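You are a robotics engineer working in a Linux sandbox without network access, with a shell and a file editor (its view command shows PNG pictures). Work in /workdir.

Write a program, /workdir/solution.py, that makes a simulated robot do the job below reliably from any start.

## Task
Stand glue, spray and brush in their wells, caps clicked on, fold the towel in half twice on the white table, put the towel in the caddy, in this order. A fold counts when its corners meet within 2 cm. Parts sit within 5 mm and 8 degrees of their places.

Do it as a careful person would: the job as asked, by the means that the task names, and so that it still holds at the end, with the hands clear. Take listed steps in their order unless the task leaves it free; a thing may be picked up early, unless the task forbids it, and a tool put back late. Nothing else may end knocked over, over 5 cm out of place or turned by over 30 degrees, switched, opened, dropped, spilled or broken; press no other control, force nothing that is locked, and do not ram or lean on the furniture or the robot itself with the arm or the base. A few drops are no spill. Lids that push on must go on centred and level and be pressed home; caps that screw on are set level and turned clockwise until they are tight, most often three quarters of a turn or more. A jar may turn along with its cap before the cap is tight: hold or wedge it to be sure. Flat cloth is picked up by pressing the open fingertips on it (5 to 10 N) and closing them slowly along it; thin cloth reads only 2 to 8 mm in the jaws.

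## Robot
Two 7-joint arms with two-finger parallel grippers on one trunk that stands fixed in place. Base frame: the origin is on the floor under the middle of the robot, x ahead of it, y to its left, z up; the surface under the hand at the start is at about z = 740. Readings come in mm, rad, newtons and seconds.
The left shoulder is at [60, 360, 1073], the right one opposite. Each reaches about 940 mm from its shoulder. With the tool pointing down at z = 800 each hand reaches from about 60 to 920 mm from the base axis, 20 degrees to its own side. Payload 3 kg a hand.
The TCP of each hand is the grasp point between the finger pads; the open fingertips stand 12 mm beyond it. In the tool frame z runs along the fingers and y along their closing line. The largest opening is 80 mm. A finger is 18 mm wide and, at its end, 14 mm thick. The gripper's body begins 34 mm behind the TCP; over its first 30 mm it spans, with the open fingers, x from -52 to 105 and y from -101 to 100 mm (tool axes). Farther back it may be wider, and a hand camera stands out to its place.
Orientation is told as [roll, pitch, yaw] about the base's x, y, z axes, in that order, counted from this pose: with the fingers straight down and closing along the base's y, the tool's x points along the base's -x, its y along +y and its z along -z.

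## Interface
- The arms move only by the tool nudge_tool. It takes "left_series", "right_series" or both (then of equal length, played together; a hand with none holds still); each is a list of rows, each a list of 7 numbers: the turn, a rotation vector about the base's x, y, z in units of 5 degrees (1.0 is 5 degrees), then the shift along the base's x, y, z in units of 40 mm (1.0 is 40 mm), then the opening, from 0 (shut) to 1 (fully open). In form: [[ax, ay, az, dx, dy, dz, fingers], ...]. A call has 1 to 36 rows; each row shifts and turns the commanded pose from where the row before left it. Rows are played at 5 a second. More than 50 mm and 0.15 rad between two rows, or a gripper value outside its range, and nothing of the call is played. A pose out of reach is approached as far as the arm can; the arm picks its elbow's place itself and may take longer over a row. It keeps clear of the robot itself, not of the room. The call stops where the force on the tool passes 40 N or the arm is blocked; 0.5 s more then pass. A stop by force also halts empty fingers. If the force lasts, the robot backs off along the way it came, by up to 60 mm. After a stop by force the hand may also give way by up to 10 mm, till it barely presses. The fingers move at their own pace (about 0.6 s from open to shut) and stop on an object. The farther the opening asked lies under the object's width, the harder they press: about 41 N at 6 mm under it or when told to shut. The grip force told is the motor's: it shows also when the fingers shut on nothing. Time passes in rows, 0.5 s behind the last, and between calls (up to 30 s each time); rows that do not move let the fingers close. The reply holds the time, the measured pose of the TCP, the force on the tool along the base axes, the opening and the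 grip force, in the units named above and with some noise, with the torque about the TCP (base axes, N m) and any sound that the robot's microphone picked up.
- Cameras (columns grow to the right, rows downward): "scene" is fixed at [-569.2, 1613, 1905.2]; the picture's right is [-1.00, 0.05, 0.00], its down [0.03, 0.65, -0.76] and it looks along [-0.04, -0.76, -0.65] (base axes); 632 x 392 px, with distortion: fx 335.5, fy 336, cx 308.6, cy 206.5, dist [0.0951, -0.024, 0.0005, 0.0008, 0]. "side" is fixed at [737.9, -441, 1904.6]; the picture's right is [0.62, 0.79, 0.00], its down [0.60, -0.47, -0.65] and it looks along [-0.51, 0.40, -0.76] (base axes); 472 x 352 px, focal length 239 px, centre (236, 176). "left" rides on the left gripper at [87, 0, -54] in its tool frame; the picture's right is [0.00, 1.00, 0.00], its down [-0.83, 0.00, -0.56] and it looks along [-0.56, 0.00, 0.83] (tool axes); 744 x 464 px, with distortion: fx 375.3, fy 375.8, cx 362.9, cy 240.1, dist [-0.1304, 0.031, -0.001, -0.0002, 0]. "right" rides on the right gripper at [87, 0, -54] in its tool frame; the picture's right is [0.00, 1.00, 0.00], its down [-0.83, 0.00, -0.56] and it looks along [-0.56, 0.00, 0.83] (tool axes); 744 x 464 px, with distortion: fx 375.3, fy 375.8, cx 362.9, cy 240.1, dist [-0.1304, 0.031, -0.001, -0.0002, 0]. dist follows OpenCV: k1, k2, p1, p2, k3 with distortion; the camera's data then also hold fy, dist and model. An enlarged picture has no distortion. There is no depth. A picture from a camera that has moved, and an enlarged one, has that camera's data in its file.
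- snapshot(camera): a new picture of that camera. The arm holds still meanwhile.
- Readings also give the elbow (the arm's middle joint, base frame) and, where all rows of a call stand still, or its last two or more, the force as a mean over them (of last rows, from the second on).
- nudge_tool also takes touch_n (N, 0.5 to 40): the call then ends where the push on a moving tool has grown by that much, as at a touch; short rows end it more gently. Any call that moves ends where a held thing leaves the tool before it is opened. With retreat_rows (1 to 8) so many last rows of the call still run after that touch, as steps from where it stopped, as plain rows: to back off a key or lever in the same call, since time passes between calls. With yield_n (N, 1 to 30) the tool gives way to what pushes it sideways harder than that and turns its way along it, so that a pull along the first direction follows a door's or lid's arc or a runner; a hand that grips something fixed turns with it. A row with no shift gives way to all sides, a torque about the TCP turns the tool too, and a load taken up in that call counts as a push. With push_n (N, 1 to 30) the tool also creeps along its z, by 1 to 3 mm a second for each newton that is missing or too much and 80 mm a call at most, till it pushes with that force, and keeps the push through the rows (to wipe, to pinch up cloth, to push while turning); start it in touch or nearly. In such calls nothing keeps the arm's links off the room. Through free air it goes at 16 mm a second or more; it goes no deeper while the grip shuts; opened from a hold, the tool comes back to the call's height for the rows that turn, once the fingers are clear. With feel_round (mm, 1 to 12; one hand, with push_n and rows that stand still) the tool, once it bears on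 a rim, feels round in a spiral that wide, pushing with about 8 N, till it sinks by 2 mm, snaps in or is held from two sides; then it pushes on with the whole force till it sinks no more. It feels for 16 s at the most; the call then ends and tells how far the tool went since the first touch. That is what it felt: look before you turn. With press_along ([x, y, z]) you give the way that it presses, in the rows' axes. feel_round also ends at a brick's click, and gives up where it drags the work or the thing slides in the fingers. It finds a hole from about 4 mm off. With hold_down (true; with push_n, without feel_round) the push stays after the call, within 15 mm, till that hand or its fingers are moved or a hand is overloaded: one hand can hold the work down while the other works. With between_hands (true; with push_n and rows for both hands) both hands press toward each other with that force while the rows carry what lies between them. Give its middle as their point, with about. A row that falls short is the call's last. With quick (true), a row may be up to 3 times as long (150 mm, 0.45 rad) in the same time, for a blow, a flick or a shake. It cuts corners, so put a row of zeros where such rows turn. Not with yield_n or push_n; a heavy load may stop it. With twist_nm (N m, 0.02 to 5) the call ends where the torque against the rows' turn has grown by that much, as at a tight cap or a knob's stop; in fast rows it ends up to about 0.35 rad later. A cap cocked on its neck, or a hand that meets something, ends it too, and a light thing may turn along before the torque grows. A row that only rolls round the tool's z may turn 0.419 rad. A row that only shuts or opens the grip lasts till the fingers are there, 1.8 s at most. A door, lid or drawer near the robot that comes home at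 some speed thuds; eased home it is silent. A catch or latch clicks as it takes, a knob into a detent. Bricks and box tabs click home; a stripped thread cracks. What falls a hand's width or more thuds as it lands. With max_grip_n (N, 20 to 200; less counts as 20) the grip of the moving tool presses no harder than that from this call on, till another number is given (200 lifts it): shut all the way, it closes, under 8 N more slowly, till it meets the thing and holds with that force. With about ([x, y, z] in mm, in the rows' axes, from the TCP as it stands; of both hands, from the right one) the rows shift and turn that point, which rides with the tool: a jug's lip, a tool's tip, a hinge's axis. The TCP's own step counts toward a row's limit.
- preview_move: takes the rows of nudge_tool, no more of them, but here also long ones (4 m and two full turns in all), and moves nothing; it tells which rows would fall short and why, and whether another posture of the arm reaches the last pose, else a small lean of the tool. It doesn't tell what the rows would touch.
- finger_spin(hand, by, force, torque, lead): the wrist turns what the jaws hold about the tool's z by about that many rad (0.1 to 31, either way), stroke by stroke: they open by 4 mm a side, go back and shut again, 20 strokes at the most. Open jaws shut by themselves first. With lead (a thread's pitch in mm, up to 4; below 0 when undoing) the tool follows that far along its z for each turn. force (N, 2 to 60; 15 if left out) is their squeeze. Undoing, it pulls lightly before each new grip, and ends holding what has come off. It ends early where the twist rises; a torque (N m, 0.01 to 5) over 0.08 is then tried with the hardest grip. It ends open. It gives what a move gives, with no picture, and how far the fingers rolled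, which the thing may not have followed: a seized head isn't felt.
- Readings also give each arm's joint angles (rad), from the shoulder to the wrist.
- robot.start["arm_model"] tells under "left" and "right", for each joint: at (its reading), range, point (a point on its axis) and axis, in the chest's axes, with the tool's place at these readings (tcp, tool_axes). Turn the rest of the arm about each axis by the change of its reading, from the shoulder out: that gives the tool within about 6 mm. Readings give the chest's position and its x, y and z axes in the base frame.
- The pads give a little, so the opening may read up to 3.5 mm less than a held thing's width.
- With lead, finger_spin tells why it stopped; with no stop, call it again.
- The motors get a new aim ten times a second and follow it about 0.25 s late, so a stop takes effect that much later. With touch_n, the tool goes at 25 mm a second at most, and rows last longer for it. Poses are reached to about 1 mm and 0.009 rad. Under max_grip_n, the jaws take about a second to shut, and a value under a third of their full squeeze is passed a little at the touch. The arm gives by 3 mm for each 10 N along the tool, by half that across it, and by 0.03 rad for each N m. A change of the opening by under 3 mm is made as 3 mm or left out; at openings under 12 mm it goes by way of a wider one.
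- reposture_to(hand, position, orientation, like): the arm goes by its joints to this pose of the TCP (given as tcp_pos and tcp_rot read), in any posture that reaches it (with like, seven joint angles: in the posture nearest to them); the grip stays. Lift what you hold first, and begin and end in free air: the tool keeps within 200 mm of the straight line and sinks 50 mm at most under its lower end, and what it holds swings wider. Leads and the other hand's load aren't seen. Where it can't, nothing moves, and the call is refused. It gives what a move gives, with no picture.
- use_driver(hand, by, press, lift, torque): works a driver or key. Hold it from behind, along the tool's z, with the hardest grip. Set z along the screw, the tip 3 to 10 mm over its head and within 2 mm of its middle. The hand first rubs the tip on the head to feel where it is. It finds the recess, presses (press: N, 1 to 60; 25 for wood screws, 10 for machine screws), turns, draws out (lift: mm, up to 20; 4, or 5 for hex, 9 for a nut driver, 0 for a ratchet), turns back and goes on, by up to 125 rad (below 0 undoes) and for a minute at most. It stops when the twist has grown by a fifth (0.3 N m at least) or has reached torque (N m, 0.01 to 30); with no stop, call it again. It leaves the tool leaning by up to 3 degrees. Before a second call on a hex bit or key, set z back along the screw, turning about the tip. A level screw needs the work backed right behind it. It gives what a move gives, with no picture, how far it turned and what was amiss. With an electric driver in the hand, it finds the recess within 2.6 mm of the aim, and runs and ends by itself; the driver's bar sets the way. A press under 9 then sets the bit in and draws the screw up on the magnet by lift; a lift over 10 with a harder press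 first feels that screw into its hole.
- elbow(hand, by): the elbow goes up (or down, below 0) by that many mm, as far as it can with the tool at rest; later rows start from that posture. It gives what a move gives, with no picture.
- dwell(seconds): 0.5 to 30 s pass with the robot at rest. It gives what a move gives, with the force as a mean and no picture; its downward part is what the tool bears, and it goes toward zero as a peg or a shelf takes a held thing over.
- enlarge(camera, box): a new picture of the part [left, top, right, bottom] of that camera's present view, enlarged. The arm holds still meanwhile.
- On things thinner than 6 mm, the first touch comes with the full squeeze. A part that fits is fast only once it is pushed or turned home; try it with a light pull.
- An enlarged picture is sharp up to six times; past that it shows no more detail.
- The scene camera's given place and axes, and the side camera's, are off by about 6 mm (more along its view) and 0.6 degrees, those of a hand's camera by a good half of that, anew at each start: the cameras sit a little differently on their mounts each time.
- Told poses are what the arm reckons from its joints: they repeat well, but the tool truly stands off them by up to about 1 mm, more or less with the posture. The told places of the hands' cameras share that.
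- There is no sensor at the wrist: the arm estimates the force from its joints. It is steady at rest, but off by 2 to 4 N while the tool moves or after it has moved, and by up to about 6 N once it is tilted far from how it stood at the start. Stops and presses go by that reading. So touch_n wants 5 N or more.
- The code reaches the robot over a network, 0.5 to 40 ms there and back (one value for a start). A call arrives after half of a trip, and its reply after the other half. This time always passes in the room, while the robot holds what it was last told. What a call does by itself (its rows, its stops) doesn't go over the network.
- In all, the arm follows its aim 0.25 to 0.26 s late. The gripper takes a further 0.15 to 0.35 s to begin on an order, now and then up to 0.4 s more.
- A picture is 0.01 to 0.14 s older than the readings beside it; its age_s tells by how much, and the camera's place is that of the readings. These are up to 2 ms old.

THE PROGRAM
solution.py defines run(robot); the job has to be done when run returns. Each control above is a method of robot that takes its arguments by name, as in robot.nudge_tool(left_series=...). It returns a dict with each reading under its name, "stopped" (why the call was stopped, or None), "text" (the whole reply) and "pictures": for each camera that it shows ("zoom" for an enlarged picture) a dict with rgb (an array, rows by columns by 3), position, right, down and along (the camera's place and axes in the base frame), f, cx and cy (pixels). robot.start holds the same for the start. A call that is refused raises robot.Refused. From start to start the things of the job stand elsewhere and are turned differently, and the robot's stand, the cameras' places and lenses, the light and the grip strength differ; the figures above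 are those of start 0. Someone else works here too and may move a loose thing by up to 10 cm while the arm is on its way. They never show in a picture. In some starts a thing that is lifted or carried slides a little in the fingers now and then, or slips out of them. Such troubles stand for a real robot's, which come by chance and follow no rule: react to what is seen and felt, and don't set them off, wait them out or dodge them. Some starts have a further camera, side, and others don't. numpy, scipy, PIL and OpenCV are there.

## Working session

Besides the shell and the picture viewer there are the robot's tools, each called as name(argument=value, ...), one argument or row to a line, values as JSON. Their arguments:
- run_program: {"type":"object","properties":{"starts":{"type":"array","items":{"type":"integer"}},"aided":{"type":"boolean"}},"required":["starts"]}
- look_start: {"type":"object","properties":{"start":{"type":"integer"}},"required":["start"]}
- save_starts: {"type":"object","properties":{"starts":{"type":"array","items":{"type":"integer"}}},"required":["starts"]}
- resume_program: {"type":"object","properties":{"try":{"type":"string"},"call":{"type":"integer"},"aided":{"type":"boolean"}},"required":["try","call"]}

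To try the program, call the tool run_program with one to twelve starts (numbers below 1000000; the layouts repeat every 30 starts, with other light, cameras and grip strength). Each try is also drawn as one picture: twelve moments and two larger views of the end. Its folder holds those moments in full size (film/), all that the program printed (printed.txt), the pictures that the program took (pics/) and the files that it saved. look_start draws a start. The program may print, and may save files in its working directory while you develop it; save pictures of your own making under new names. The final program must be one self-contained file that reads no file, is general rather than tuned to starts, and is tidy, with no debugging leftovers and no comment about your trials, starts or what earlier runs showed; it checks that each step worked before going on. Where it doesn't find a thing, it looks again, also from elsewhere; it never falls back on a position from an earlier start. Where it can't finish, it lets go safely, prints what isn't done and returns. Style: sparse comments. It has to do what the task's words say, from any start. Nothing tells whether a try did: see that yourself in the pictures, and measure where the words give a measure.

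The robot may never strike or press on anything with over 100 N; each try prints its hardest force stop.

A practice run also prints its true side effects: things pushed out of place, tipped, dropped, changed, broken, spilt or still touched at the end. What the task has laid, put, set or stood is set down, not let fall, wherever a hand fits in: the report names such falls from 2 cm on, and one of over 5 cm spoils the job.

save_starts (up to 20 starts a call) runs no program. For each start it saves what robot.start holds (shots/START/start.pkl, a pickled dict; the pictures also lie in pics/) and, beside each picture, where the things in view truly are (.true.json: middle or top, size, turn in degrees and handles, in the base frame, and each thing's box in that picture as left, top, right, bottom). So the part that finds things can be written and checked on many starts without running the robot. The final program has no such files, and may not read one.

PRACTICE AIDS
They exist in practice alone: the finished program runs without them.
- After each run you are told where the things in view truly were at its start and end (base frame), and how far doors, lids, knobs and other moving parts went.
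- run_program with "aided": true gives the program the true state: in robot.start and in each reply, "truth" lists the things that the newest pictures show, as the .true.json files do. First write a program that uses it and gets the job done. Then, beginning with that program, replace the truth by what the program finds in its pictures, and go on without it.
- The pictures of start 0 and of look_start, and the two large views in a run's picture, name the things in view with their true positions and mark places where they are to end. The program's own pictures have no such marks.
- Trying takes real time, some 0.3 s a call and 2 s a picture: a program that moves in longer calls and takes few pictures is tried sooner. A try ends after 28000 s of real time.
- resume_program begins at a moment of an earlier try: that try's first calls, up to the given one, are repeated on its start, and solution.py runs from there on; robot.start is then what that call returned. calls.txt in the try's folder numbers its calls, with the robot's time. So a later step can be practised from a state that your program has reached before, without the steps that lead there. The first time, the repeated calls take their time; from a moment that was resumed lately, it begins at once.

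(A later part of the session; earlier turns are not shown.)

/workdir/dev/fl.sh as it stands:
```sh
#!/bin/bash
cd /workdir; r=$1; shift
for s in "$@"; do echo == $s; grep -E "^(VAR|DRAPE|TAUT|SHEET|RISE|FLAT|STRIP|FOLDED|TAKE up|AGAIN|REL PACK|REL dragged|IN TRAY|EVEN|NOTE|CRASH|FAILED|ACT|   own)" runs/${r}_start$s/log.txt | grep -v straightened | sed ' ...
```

```bash
cd /workdir; for s in 78 79 80 81 82 83 84 85 86 87 88 89; do echo == $s; grep -E "^(STRIP|REL PACK|TAKE|REL hang)" runs/122_start$s/log.txt | grep -v "hang spread 3[01]" | sed 's/np.float64//g' | cut -c1-130; done
```

```text
== 78
STRIP top-bottom [[-2, -5, 8], [2, -6, 0]]
TAKE up [[4, 23, 2], [4, 22, 1], [4, 28, 9], [4, 28, 1]] [3.0, 4.2] [-1, 0]
TAKE again [[-2, 44, 2], [-1, 41, 1], [0, 46, 7], [-1, 47, 1]] [3.4, 4.2] [0, -2]
REL hang spread 29 / 29 [[6, 1, 40], [20, -1, 52], [-9, 1, 52], [-6, -2, 44]] [3.4, 4.2]
REL PACKET spread 14 / 14 [[-4, -1, 3], [10, 1, 1], [2, 5, 2], [-2, -2, 6]] [30.4, 30.0]
STRIP top-bottom [[1, -2, 7], [3, 2, 2]]
TAKE up [[4, 25, 3], [4, 25, 1], [9, 23, 7], [10, 22, 1]] [4.2, 4.2] [0, 1]
TAKE again [[-6, 48, 3], [-6, 48, 1], [0, 43, 7], [1, 43, 1]] [4.2, 4.2] [-2, 2]
REL hang spread 27 / 27 [[-12, 0, 51], [15, 2, 53], [0, 0, 42], [0, -4, 45]] [4.2, 4.2]
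REL PACKET spread 13 / 13 [[2, 2, 4], [6, -2, 1], [-2, 2, 2], [-7, -2, 2]] [30.0, 30.0]
== 79
STRIP top-bottom [[1, -3, 1], [2, -2, 4]]
TAKE up [[3, 27, 3], [4, 25, 1], [3, 23, 6], [4, 23, 5]] [3.0, 3.9] [0, 0]
TAKE again [[-5, 48, 3], [-3, 44, 1], [1, 47, 5], [0, 44, 5]] [3.6, 4.0] [1, -1]
REL hang spread 22 / 23 [[4, 1, 41], [-4, 1, 39], [-18, -1, 49], [4, -3, 51]] [3.4, 3.9]
REL PACKET spread 13 / 14 [[-1, 0, 1], [-4, 0, 6], [1, 2, 10], [9, -3, 2]] [29.5, 30.0]
== 80
STRIP top-bottom [[1, -1, 1], [2, 4, 2]]
REL hang spread 320 / 320 [[14, -161, 42], [8, -151, 43], [-18, 157, 34], [-8, 151, 33]] [2.4, 2.4]
STRIP top-bottom [[4, 4, 7], [2, 7, 2]]
TAKE up [[5, 24, 3], [6, 24, 1], [6, 25, 10], [6, 24, 3]] [4.1, 4.4] [-3, 2]
TAKE again [[-2, 45, 3], [-2, 46, 1], [-2, 46, 9], [-1, 44, 2]] [4.4, 4.4] [-3, -1]
REL hang spread 44 / 44 [[-6, -1, 44], [-10, -6, 56], [32, 2, 49], [6, 1, 44]] [4.4, 4.4]
REL PACKET spread 17 / 17 [[-7, -2, 2], [2, -2, 6], [8, 6, 1], [-2, 2, 1]] [30.3, 30.3]
== 81
STRIP top-bottom [[-2, -1, 2], [1, 2, 5]]
TAKE up [[1, 27, 7], [1, 27, 2], [3, 27, 8], [3, 26, 6]] [3.0, 3.9] [0, -2]
TAKE again [[-4, 44, 6], [-4, 45, 1], [0, 44, 5], [0, 43, 4]] [3.6, 3.9] [-1, 0]
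REL hang spread 25 / 26 [[7, 0, 47], [-7, 0, 41], [-16, 2, 51], [7, -10, 53]] [3.6, 3.9]
REL PACKET spread 16 / 17 [[-1, -2, 1], [-4, 2, 7], [1, 4, 10], [11, -2, 1]] [30.6, 30.0]
== 82
STRIP top-bottom [[1, 6, 1], [0, 4, 6]]
TAKE up [[6, 25, 6], [8, 24, 1], [6, 26, 4], [5, 25, 3]] [3.8, 4.2] [2, -1]
TAKE again [[1, 43, 4], [2, 42, 1], [-3, 46, 3], [-3, 45, 2]] [4.2, 4.2] [-1, -1]
REL hang spread 26 / 27 [[6, 0, 50], [14, -2, 47], [-6, 6, 44], [-12, 0, 53]] [3.8, 4.2]
REL PACKET spread 17 / 18 [[10, 7, 4], [-2, -3, 1], [-6, 0, 7], [2, 0, 12]] [29.7, 30.1]
STRIP top-bottom [[2, 5, 0], [3, 4, 2]]
TAKE up [[7, 23, 3], [7, 23, 1], [4, 24, 3], [4, 23, 2]] [5.2, 4.2] [1, 1]
TAKE again [[1, 42, 3], [1, 43, 1], [-3, 43, 2], [-3, 41, 1]] [4.5, 4.2] [0, -1]
REL hang spread 16 / 17 [[-4, -2, 53], [6, -4, 46], [4, 8, 43], [-10, 2, 50]] [4.5, 4.2]
REL PACKET spread 11 / 13 [[6, 5, 7], [1, -5, 1], [-4, 0, 1], [-1, 0, 12]] [30.4, 30.1]
== 83
STRIP top-bottom [[1, -8, 5], [4, -10, 8]]
TAKE up [[-4, 27, 10], [10, 3, 1], [10, 22, 3], [17, 10, 1]] [2.1, 1.8] [2, 0]
TAKE again [[-21, 53, 5], [10, 4, 1], [1, 42, 1], [18, 11, 1]] [2.4, 1.8] [2, 1]
REL hang spread 179 / 186 [[-19, 82, 52], [-34, -66, 1], [83, -64, 1], [19, 64, 41]] [2.4, 1.8]
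REL PACKET spread 252 / 252 [[45, 106, 12], [-43, -96, 3], [-55, -125, 5], [43, 96, 2]] [30.4, 29.7]
REL hang spread 322 / 322 [[-2, 159, 35], [2, 148, 35], [18, -162, 36], [-10, -148, 52]] [2.4, 2.4]
STRIP top-bottom [[2, 3, 1], [20, 14, 9]]
TAKE up [[4, 21, 14], [5, 21, 5], [7, 22, 6], [7, 22, 5]] [5.9, 3.8] [1, 0]
TAKE again [[-4, 42, 14], [-4, 44, 5], [-4, 45, 6], [-3, 44, 5]] [4.2, 3.8] [2, 0]
REL hang spread 42 / 46 [[6, 4, 45], [8, -4, 42], [-6, 11, 43], [-32, -13, 63]] [3.8, 4.2]
REL PACKET spread 28 / 33 [[8, 3, 1], [-2, -1, 1], [-6, 1, 7], [2, -24, 19]] [29.7, 30.1]
REL hang spread 323 / 323 [[0, 162, 33], [0, 148, 37], [23, -160, 37], [-12, -148, 37]] [2.4, 2.4]
STRIP top-bottom [[0, 5, 1], [4, 10, 9]]
TAKE up [[5, 23, 10], [5, 23, 1], [6, 25, 5], [6, 24, 4]] [4.2, 3.8] [0, -2]
TAKE again [[-2, 44, 10], [-3, 46, 1], [-3, 46, 5], [-2, 45, 4]] [4.2, 3.8] [0, -1]
REL hang spread 37 / 37 [[10, 4, 47], [8, -6, 42], [-8, 6, 44], [-26, -4, 54]] [4.2, 3.8]
REL PACKET spread 12 / 16 [[8, 3, 1], [-2, -1, 1], [-4, 1, 2], [2, -5, 14]] [30.1, 30.1]
STRIP top-bottom [[0, -12, -1], [15, -14, 14]]
== 84
STRIP top-bottom [[20, -6, 2], [3, -3, 1]]
TAKE up [[6, 21, 2], [8, 21, 1], [-4, 34, 4], [-2, 32, 1]] [3.1, 4.0] [-1, 1]
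TAKE again [[-2, 42, 3], [2, 41, 1], [-15, 57, 3], [-13, 56, 1]] [3.8, 4.0] [-1, 0]
REL hang spread 45 / 45 [[-35, 2, 61], [2, -14, 56], [-2, 4, 44], [10, -2, 60]] [3.8, 3.8]
REL PACKET spread 22 / 22 [[-2, 1, 12], [-2, -12, 3], [2, 5, 2], [18, -1, 1]] [29.8, 30.1]
== 85
STRIP top-bottom [[-3, -8, 4], [4, -6, 7]]
TAKE up [[1, 26, 7], [2, 23, 1], [5, 25, 5], [4, 26, 1]] [2.8, 4.1] [-1, 0]
TAKE again [[-3, 44, 8], [-1, 40, 1], [-7, 54, 4], [-8, 54, 1]] [3.6, 4.1] [-2, 1]
REL hang spread 26 / 26 [[2, -6, 40], [20, -2, 48], [-4, 7, 52], [-2, 2, 45]] [3.6, 4.1]
REL PACKET spread 13 / 16 [[-6, -4, 2], [6, -6, 1], [2, 6, 10], [-2, 4, 5]] [29.5, 30.0]
REL hang spread 320 / 320 [[11, 160, 37], [-4, 154, 33], [-7, -158, 36], [4, -154, 38]] [2.5, 2.5]
STRIP top-bottom [[0, -9, 2], [2, -4, 8]]
TAKE up [[5, 27, 9], [5, 25, 1], [1, 46, 1], [7, 27, 1]] [3.6, 4.2] [-1, 0]
TAKE again [[-3, 48, 10], [-1, 43, 1], [-4, 61, 1], [1, 42, 1]] [3.6, 4.2] [0, 0]
REL hang spread 25 / 27 [[0, 2, 42], [15, 1, 61], [-10, -1, 53], [0, -9, 41]] [3.6, 4.1]
REL PACKET spread 20 / 20 [[-4, 0, 5], [16, 0, 6], [4, 4, 14], [-4, -2, 9]] [29.7, 30.0]
== 86
STRIP top-bottom [[0, -4, 2], [2, -5, 5]]
TAKE up [[1, 25, 8], [10, 15, 2], [11, 22, 3], [11, 20, 1]] [2.2, 3.8] [-1, 0]
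TAKE again [[-4, 47, 7], [7, 37, 2], [4, 43, 2], [5, 41, 1]] [3.4, 3.9] [-1, 0]
REL hang spread 27 / 29 [[6, 6, 36], [-6, -10, 34], [-20, 0, 48], [6, 0, 51]] [3.4, 3.8]
REL PACKET spread 26 / 26 [[-6, 3, 1], [-12, -9, 7], [8, 9, 9], [6, -3, 1]] [30.4, 29.8]
STRIP top-bottom [[2, -1, 2], [10, 8, 12]]
TAKE up [[-2, 28, 15], [-2, 28, 3], [7, 24, 3], [7, 23, 1]] [2.9, 3.9] [-1, 0]
TAKE again [[-10, 55, 14], [-10, 55, 3], [-2, 48, 3], [-2, 47, 1]] [3.9, 3.9] [-1, 1]
REL hang spread 58 / 59 [[-12, 22, 56], [12, -2, 45], [28, -8, 56], [-30, 2, 66]] [3.8, 4.0]
REL PACKET spread 14 / 22 [[-2, 10, 8], [-8, 2, 1], [2, -2, 2], [4, -2, 18]] [30.0, 30.0]
REL hang spread 321 / 321 [[-13, -155, 36], [2, 148, 43], [14, 165, 41], [-2, -148, 38]] [2.4, 2.4]
STRIP top-bottom [[1, -16, 2], [3, -6, 9]]
TAKE up [[1, 26, 13], [2, 24, 4], [6, 23, 3], [6, 25, 1]] [2.2, 4.0] [0, 0]
TAKE again [[-5, 45, 13], [-2, 40, 4], [-2, 50, 3], [-3, 50, 1]] [3.8, 4.0] [-1, -1]
REL hang spread 40 / 46 [[-20, 26, 63], [7, 0, 63], [0, 0, 38], [0, -10, 40]] [3.8, 4.0]
REL PACKET spread 40 / 41 [[6, 15, 15], [19, -23, 8], [-6, 6, 8], [-10, -6, 13]] [29.8, 30.1]
== 87
STRIP top-bottom [[0, -4, 2], [2, 3, 5]]
TAKE up [[5, 23, 6], [5, 22, 1], [5, 27, 3], [6, 28, 1]] [4.2, 3.9] [0, -1]
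TAKE again [[-1, 40, 4], [-1, 40, 1], [-1, 44, 3], [-1, 46, 1]] [4.2, 3.9] [-3, -1]
REL hang spread 35 / 36 [[-4, 2, 42], [-28, -6, 53], [4, 6, 51], [6, -2, 41]] [4.2, 4.1]
REL PACKET spread 14 / 15 [[-4, 0, 2], [0, -4, 9], [10, 3, 1], [0, 0, 1]] [30.3, 30.1]
STRIP top-bottom [[3, -8, 7], [-1, -9, 6]]
TAKE up [[5, 21, 6], [5, 18, 1], [6, 29, 8], [5, 29, 1]] [4.1, 4.1] [-2, -1]
TAKE again [[-5, 44, 5], [-4, 41, 1], [3, 46, 8], [1, 47, 1]] [4.2, 4.1] [-1, -1]
REL hang spread 34 / 35 [[-16, 8, 46], [-4, 2, 49], [4, -2, 41], [14, -10, 52]] [4.2, 4.1]
REL PACKET spread 14 / 19 [[0, 5, 14], [0, -3, 5], [0, 3, 5], [0, -9, 1]] [29.6, 29.9]
== 88
STRIP top-bottom [[2, 0, 8], [0, -1, 10]]
STRIP top-bottom [[0, 3, 7], [8, 7, 2]]
TAKE up [[4, 27, 3], [4, 28, 2], [6, 23, 10], [5, 23, 4]] [3.7, 4.1] [0, 2]
TAKE again [[-3, 45, 3], [-3, 47, 1], [-2, 42, 8], [-2, 42, 4]] [4.4, 4.1] [1, 1]
REL hang spread 26 / 26 [[14, 10, 53], [-6, -7, 53], [-6, 3, 45], [6, -3, 45]] [4.4, 4.1]
REL PACKET spread 15 / 16 [[8, 6, 1], [2, -8, 6], [-6, 0, 4], [-2, 0, 1]] [30.3, 29.9]
STRIP top-bottom [[-2, -7, 2], [1, -5, -1]]
TAKE up [[3, 24, 6], [3, 25, 5], [1, 27, 5], [0, 28, 3]] [3.1, 4.1] [-1, 0]
TAKE again [[-5, 43, 5], [-5, 44, 5], [-4, 52, 3], [-4, 47, 2]] [3.4, 4.1] [0, 0]
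REL hang spread 20 / 21 [[-8, 2, 53], [-8, -2, 48], [8, 0, 40], [12, 0, 55]] [3.4, 4.1]
REL PACKET spread 17 / 17 [[2, 4, 11], [-2, 0, 10], [-8, 0, 1], [10, -2, 2]] [30.3, 30.3]
== 89
STRIP top-bottom [[-2, -1, 6], [1, 0, 2]]
TAKE up [[6, 25, 3], [6, 25, 1], [7, 22, 7], [6, 22, 1]] [4.0, 4.2] [-2, 1]
TAKE again [[2, 44, 3], [2, 43, 1], [0, 40, 6], [-1, 42, 1]] [4.4, 4.2] [0, 1]
REL hang spread 24 / 24 [[0, 0, 41], [0, 0, 48], [22, 4, 45], [0, -8, 46]] [4.4, 4.0]
REL PACKET spread 15 / 15 [[-6, -2, 3], [-2, -2, 5], [8, 4, 1], [2, 2, 3]] [30.4, 30.1]
```

```bash
cd /workdir; bash dev/fl.sh 122 80 82 86 83 | grep -vE "^(TAKE|REL|STRIP)"
```

```text
== 80
NOTE felt 5.4
   | 1 0.19 [118 218] [ 464 -211] [36 59 27 64] z 4 2 43 1
 two 370 plain | 2 0.52 [249 316] [ 607 -236] [ 10 9 132 52] z 3 1 1 1
 two 295 edge | 3 0.97 [315 316] [ 573 -181] [ 6 3 20 7] z 9 1 4 7
 smooth   | 4 0.98 [315 317] [ 573 -179] [ 6 3 11 7] z 9 1 4 1
RISE [(5.9), (-3.2)]
FLAT at call 258 316.6
 fold1   | 5 0.50 [159 318] [ 490 -150] [5 4 3 4] z 1 3 11 10
FOLDED 1 True True
RISE [(-4.7), (12.5)]
 one  plain | 6 0.49 [159 317] [ 491 -151] [6 6 3 5] z 1 3 8 7
 two 286 edge | 7 0.57 [252 312] [ 633 -203] [80 89 17 5] z 18 15 2 20
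 two 276 edge | 8 0.55 [242 317] [ 628 -200] [88 4 2 96] z 13 11 12 22
 two 285 edge | 9 0.57 [244 327] [ 625 -200] [104 91 7 4] z 13 9 8 20
 two 296 edge | 10 0.58 [252 328] [ 608 -208] [109 99 8 9] z 10 9 4 21
 two 303 plain | 11 0.59 [239 336] [ 610 -197] [100 88 8 7] z 10 11 1 20
 two 290 edge | 12 0.58 [240 334] [ 625 -205] [ 89 7 4 109] z 8 10 1 20
 two 288 edge | 13 0.57 [237 340] [ 617 -209] [ 88 7 2 109] z 9 9 1 20
 two 288 edge | 14 0.56 [235 351] [ 637 -211] [114 93 3 3] z 10 8 1 21
 two 338 plain | 15 0.36 [156 346] [ 648 -224] [121 44 4 9] z 8 1 2 20
 two 335 plain | 16 0.35 [156 363] [ 648 -217] [ 35 32 6 121] z 11 1 1 20
 two 330 plain | 17 0.34 [137 360] [ 658 -231] [117 12 23 3] z 11 1 1 22
 two 330 plain | 18 0.33 [137 361] [ 661 -233] [128 2 21 7] z 11 1 1 26
 two 325 plain | 19 0.33 [135 385] [ 645 -207] [ 29 103 10 121] z 16 1 1 25
NOTE separate []
NOTE mishap the right hand was stopped on its way: out of reach
 two 229 plain | 20 0.34 [142 392] [ 677 -170] [ 30 104 10 129] z 7 1 10 26
NOTE separate []
NOTE mishap the right hand was stopped on its way: out of reach
 two 322 plain | 21 0.32 [136 410] [ 666 -204] [ 62 72 14 119] z 8 1 1 23
 two 263 plain | 22 0.36 [193 411] [ 621 -248] [ 16 175 185 1] z 3 3 19 26
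 two 244 plain | 23 0.46 [198 421] [ 657 -237] [ 23 173 176 7] z 3 20 7 1
 two 384 plain | 24 0.36 [174 434] [ 598 -220] [150 19 27 143] z 4 1 1 18
 two 257 plain | 25 0.87 [308 313] [ 577 -183] [ 2 42 6 28] z 4 1 5 1
 two 284 edge | 26 0.97 [315 321] [ 553 -210] [14 4 23 4] z 3 24 3 21
 smooth   | 27 0.97 [315 320] [ 553 -209] [12 4 22 3] z 3 26 3 21
 two 284 edge | 28 0.99 [317 318] [ 552 -187] [ 8 3 12 4] z 12 1 6 1
RISE [(-4.0), (6.7)]
FLAT at call 729 1257.4
 fold1   | 29 0.51 [159 322] [ 488 -150] [6 6 5 4] z 1 3 11 4
FOLDED 1 True True
RISE [(-4.7), (10.0)]
 fold2   | 30 0.26 [161 163] [504 -63] [3 8 6 8] z 2 6 1 1
FOLDED 2 True True
EVEN [161.3 163.2] 0 1.6 slack 3.8
RISE [(4.0)]
   | 31 0.26 [162 163] [504 -64] [4 8 5 9] z 2 6 1 1
   | 32 0.26 [162 167] [643 246] [ 3 8 8 10] z 3 6 1 1
   | 33 0.26 [165 166] [430 271] [14 9 8 12] z 9 11 5 5
IN TRAY [165. 166.] 0.255 [14.  9.  8. 12.] 1413.8
== 82
NOTE slid [-0. -2. -1.] 0
   | 1 0.17 [114 204] [ 453 -127] [39 23 65 18] z 6 14 1 1
 two 180 plain | 2 0.44 [213 292] [ 639 -151] [20 88 43 4] z 2 1 7 1
 two 361 plain | 3 0.46 [283 305] [ 600 -160] [ 11 24 228 4] z 11 23 1 6
 two 242 plain | 4 0.47 [215 426] [ 637 -178] [ 5 188 212 2] z 1 1 8 20
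 two 257 plain | 5 0.48 [214 429] [ 626 -187] [ 7 187 201 8] z 1 1 1 14
 two 403 plain | 6 0.45 [202 443] [ 603 -146] [190 200 0 5] z 7 18 13 1
 two 265 plain | 7 0.50 [211 431] [ 635 -208] [ 7 200 199 9] z 1 1 1 6
 two 398 plain | 8 0.44 [191 445] [ 607 -192] [171 178 8 19] z 2 20 3 1
NOTE lost
 two 274 plain | 9 0.71 [301 309] [509 12] [ 26 8 8 167] z 5 1 6 1
 two 278 edge | 10 0.98 [316 318] [ 547 -127] [ 5 2 20 5] z 1 1 6 3
 smooth   | 11 0.99 [316 317] [ 547 -127] [ 4 1 19 4] z 1 1 6 3
 two 284 edge | 12 0.99 [317 319] [ 539 -137] [17 4 7 3] z 12 12 1 15
 smooth   | 13 1.00 [317 319] [ 539 -137] [9 5 6 3] z 13 17 1 15
RISE [(15.2), (0.9)]
 two 283 edge | 14 0.99 [317 318] [ 542 -132] [ 4 2 12 4] z 1 1 6 3
RISE [(-0.4), (2.9)]
FLAT at call 447 693.0
 fold1   | 15 0.51 [159 322] [488 -92] [5 4 5 5] z 4 3 1 7
FOLDED 1 True True
RISE [(3.3), (5.5)]
 fold2   | 16 0.26 [161 164] [502 -21] [2 6 7 8] z 4 1 7 12
FOLDED 2 True True
EVEN [161.3 163.8] 17 2.4 slack 1.9
 one one  plain | 17 0.39 [189 318] [ 591 -219] [ 36 19 122 56] z 2 15 13 29
 two 260 plain | 18 0.45 [241 268] [ 608 -129] [26 54 72 12] z 1 18 1 1
 two 259 plain | 19 0.52 [252 284] [ 618 -145] [60 3 23 66] z 1 1 2 9
 two 221 plain | 20 0.74 [271 311] [ 584 -126] [32 48 4 14] z 5 1 23 13
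 two 228 plain | 21 0.74 [253 314] [ 612 -162] [ 4 28 28 28] z 5 16 1 4
 two 271 edge | 22 0.99 [317 319] [ 541 -129] [ 8 5 18 8] z 1 1 16 1
 smooth   | 23 0.99 [317 317] [ 541 -129] [ 9 4 18 8] z 1 1 16 1
 two 279 edge | 24 0.99 [317 318] [ 541 -138] [13 3 9 3] z 14 11 1 16
RISE [(7.7), (-1.1)]
 two 276 edge | 25 0.99 [318 319] [ 543 -133] [ 7 3 19 5] z 1 1 16 1
 smooth   | 26 0.99 [318 319] [ 547 -129] [ 8 4 19 5] z 1 1 16 1
 two 282 edge | 27 1.00 [318 318] [ 539 -138] [15 2 8 3] z 14 12 1 16
RISE [(0.3), (8.5)]
 two 281 edge | 28 0.98 [317 320] [ 555 -121] [ 6 3 23 5] z 1 1 15 1
 smooth   | 29 0.98 [317 320] [ 556 -121] [ 6 3 21 5] z 1 1 15 1
 two 282 edge | 30 0.99 [318 320] [ 541 -139] [20 3 11 2] z 15 12 1 16
 smooth   | 31 0.99 [318 319] [ 540 -139] [ 4 10 3 9] z 14 16 1 16
RISE [(12.3), (0.2)]
 two 282 edge | 32 0.99 [316 320] [ 541 -137] [ 6 3 14 4] z 1 1 16 1
RISE [(1.7), (1.0)]
FLAT at call 778 1322.7
 fold1   | 33 0.51 [159 322] [487 -90] [4 4 5 5] z 2 2 1 3
FOLDED 1 True True
RISE [(2.4), (-0.8)]
 fold2   | 34 0.26 [160 162] [500 -20] [3 4 5 8] z 7 1 1 12
FOLDED 2 True True
EVEN [160.4 161.9] 11 2.2 slack 4.0
RISE [(14.4)]
   | 35 0.25 [159 161] [500 -21] [2 3 5 8] z 7 1 1 12
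   | 36 0.25 [160 162] [634 -10] [5 9 2 3] z 7 1 1 10
   | 37 0.25 [164 165] [592 242] [ 9 14 11 14] z 17 5 9 18
IN TRAY [164. 165.] 0.251 [ 9. 14. 11. 14.] 1482.5
== 86
NOTE desync left [-3.  4. -8.]
NOTE desync left [ 2. -1.  8.]
   | 1 0.23 [160 199] [ 578 -275] [47 10 56 35] z 1 20 56 1
 two 325 plain | 2 0.49 [218 390] [ 636 -274] [171 14 17 173] z 2 18 4 1
 two 291 edge | 3 0.99 [317 317] [ 529 -294] [6 2 9 6] z 1 1 3 1
RISE [(-3.0), (-0.3)]
FLAT at call 229 287.6
 fold1   | 4 0.50 [159 319] [ 525 -157] [4 3 3 4] z 1 2 7 3
FOLDED 1 True True
RISE [(2.0), (1.3)]
 fold2   | 5 0.26 [162 171] [531 -76] [11 6 7 11] z 1 7 9 1
FOLDED 2 True False
 one one  plain | 6 0.38 [168 391] [ 634 -260] [116 55 110 49] z 1 10 11 8
 two 430 plain | 7 0.42 [177 429] [ 599 -326] [162 166 9 3] z 1 1 7 1
 two 374 plain | 8 0.45 [197 447] [ 612 -328] [187 7 14 182] z 10 7 19 1
 two 220 plain | 9 0.47 [207 423] [ 640 -227] [ 35 4 198 169] z 1 11 8 22
 two   | 10 0.46 [200 423] [ 641 -219] [ 33 7 193 160] z 1 10 10 10
 two 459 plain | 11 0.40 [215 299] [ 494 -516] [ 61 161 15 15] z 16 1 15 2
 one  plain | 12 0.49 [197 395] [ 613 -228] [108 166 17 85] z 16 1 13 5
 two 418 plain | 13 0.39 [190 386] [ 605 -343] [177 171 16 3] z 6 16 6 11
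 two 284 edge | 14 0.97 [315 317] [ 543 -271] [19 5 10 6] z 1 3 1 26
 smooth   | 15 0.98 [316 318] [ 542 -272] [6 9 7 4] z 1 3 1 25
RISE [(18.8), (-2.0)]
 two 284 edge | 16 0.89 [286 319] [ 555 -296] [5 2 5 1] z 6 9 3 25
 two 285 edge | 17 0.99 [316 321] [ 535 -275] [11 1 7 5] z 8 10 1 14
RISE [(7.5), (-2.1)]
FLAT at call 514 838.5
 fold1   | 18 0.50 [159 320] [ 524 -158] [6 4 3 5] z 3 1 3 15
FOLDED 1 True True
RISE [(0.0), (0.2)]
 fold2   | 19 0.26 [162 165] [542 -70] [ 7 6 10 5] z 8 1 2 18
FOLDED 2 True True
EVEN [162.3 165.4] 0 5.6 slack 2.4
 one  plain | 20 0.43 [186 328] [ 646 -270] [ 37 73 103 44] z 8 1 8 25
 two 264 plain | 21 0.98 [314 319] [ 550 -293] [ 2 14 3 26] z 7 1 14 1
 smooth   | 22 0.99 [317 318] [ 543 -285] [ 2 13 3 31] z 6 1 14 1
 two 287 edge | 23 0.87 [306 317] [ 557 -267] [17 2 38 3] z 26 17 1 15
 two 285 edge | 24 0.98 [314 324] [ 541 -279] [ 2 12 2 16] z 10 1 13 1
RISE [(4.4), (-1.3)]
FLAT at call 653 1096.5
 fold1   | 25 0.51 [159 325] [ 524 -158] [7 7 4 5] z 13 3 1 4
FOLDED 1 True True
RISE [(7.2), (-1.2)]
 fold2   | 26 0.26 [166 167] [540 -65] [ 7 6 11 11] z 15 8 8 13
FOLDED 2 True True
EVEN [165.6 166.9] 17 2.0 slack 3.3
 one  plain | 27 0.34 [143 403] [ 648 -265] [130 138 1 11] z 32 26 4 27
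 two 262 plain | 28 0.45 [175 419] [ 653 -213] [ 7 43 123 156] z 27 1 1 7
 two 262 plain | 29 0.38 [157 421] [ 648 -214] [ 30 26 129 124] z 9 3 1 1
 two 168 plain | 30 0.40 [185 357] [ 668 -343] [ 30 102 148 33] z 7 4 1 4
 one  plain | 31 0.39 [150 419] [ 645 -268] [ 11 40 108 138] z 1 1 16 1
 two 315 plain | 32 0.38 [135 411] [ 659 -255] [ 1 102 13 133] z 8 1 25 3
NOTE mishap the towel could not be spread out
FAILED the towel could not be folded evenly
== 83
   | 1 0.20 [121 199] [ 446 -100] [43 15 17 13] z 1 19 63 1
 two 292 edge | 2 0.58 [283 309] [ 655 -180] [ 3 46 195 48] z 4 1 40 1
NOTE lost
 two 338 plain | 3 0.33 [143 388] [ 478 -323] [ 37 122 20 97] z 7 1 1 20
 two   | 4 0.32 [134 404] [ 480 -319] [ 37 112 21 94] z 6 1 7 14
 two 283 edge | 5 0.83 [315 318] [ 589 -124] [ 10 5 103 5] z 1 1 2 2
 two 286 edge | 6 0.99 [316 322] [ 548 -170] [11 3 15 3] z 9 19 8 1
RISE [(-2.8), (-1.8)]
FLAT at call 276 392.9
 fold1   | 7 0.51 [158 324] [ 489 -108] [5 5 3 5] z 9 1 1 6
FOLDED 1 True True
RISE [(0.7), (-1.1)]
 fold2   | 8 0.38 [182 284] [465 -65] [ 5 120 24 30] z 12 3 5 2
FOLDED 2 True False
 one  plain | 9 0.44 [180 434] [ 553 -216] [ 58 26 152 120] z 6 28 6 10
 two 222 plain | 10 0.88 [317 319] [ 551 -152] [20 22 62 15] z 5 1 5 12
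 two 287 edge | 11 0.99 [317 317] [ 545 -167] [ 6 3 15 3] z 6 16 4 1
RISE [(13.4), (-4.6)]
 two 283 edge | 12 0.99 [318 319] [ 547 -156] [16 2 14 5] z 1 1 6 12
RISE [(1.8), (-2.4)]
FLAT at call 413 650.8
 fold1   | 13 0.51 [159 320] [ 488 -109] [4 2 4 5] z 7 6 5 14
FOLDED 1 True True
RISE [(4.4), (-3.1)]
 fold2   | 14 0.26 [161 162] [499 -31] [3 3 5 4] z 1 1 7 19
FOLDED 2 True True
EVEN [160.9 161.9] 0 6.5 slack 1.8
 one  plain | 15 0.25 [161 161] [505 -31] [4 4 4 4] z 1 1 10 18
 two 124 plain | 16 0.34 [176 273] [ 674 -142] [ 52 15 18 106] z 10 1 5 14
 two 369 plain | 17 0.70 [309 313] [ 542 -160] [ 31 1 139 2] z 5 22 19 9
 two 146 plain | 18 0.75 [278 314] [ 590 -198] [18 76 6 36] z 2 23 1 9
 two 182 plain | 19 0.96 [316 317] [ 569 -159] [ 4 15 5 45] z 8 1 4 15
 smooth   | 20 0.98 [316 317] [ 602 -127] [11 5 32 4] z 8 1 4 15
 two 277 edge | 21 0.99 [316 318] [ 532 -178] [34 3 9 2] z 3 13 1 1
 smooth   | 22 0.99 [316 319] [ 530 -176] [10 4 8 2] z 3 26 1 1
RISE [(22.1), (-8.6)]
 two 281 edge | 23 0.99 [317 322] [ 544 -159] [ 9 2 11 2] z 1 1 9 7
RISE [(-1.2), (-0.9)]
FLAT at call 620 1052.3
 fold1   | 24 0.51 [159 322] [ 488 -107] [3 3 4 3] z 6 5 1 10
FOLDED 1 True True
RISE [(3.1), (-6.8)]
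 fold2   | 25 0.26 [160 161] [502 -31] [2 3 5 4] z 1 1 2 14
FOLDED 2 True True
EVEN [160.5 161.4] 13 1.9 slack 3.2
 one  plain | 26 0.45 [197 343] [ 564 -165] [78 88 78 26] z 12 28 1 20
NOTE separate ['left', 'right']
 two   | 27 0.43 [216 309] [ 561 -164] [ 39 9 182 67] z 3 28 1 10
 two 261 plain | 28 0.66 [283 283] [ 516 -162] [38 58 10 3] z 6 1 8 11
 two 238 plain | 29 0.86 [282 321] [ 565 -165] [ 4 22 3 28] z 7 16 10 1
 two 265 plain | 30 0.97 [317 318] [ 562 -180] [11 10 24 5] z 2 1 13 2
 smooth   | 31 0.98 [316 316] [ 580 -194] [11 8 18 5] z 2 1 13 2
RISE [(1.1), (2.3)]
FLAT at call 772 1337.4
 fold1   | 32 0.50 [160 322] [ 487 -106] [28 5 3 7] z 6 20 34 5
FOLDED 1 True True
RISE [(3.6), (23.2)]
FAILED the towel could not be folded evenly
```

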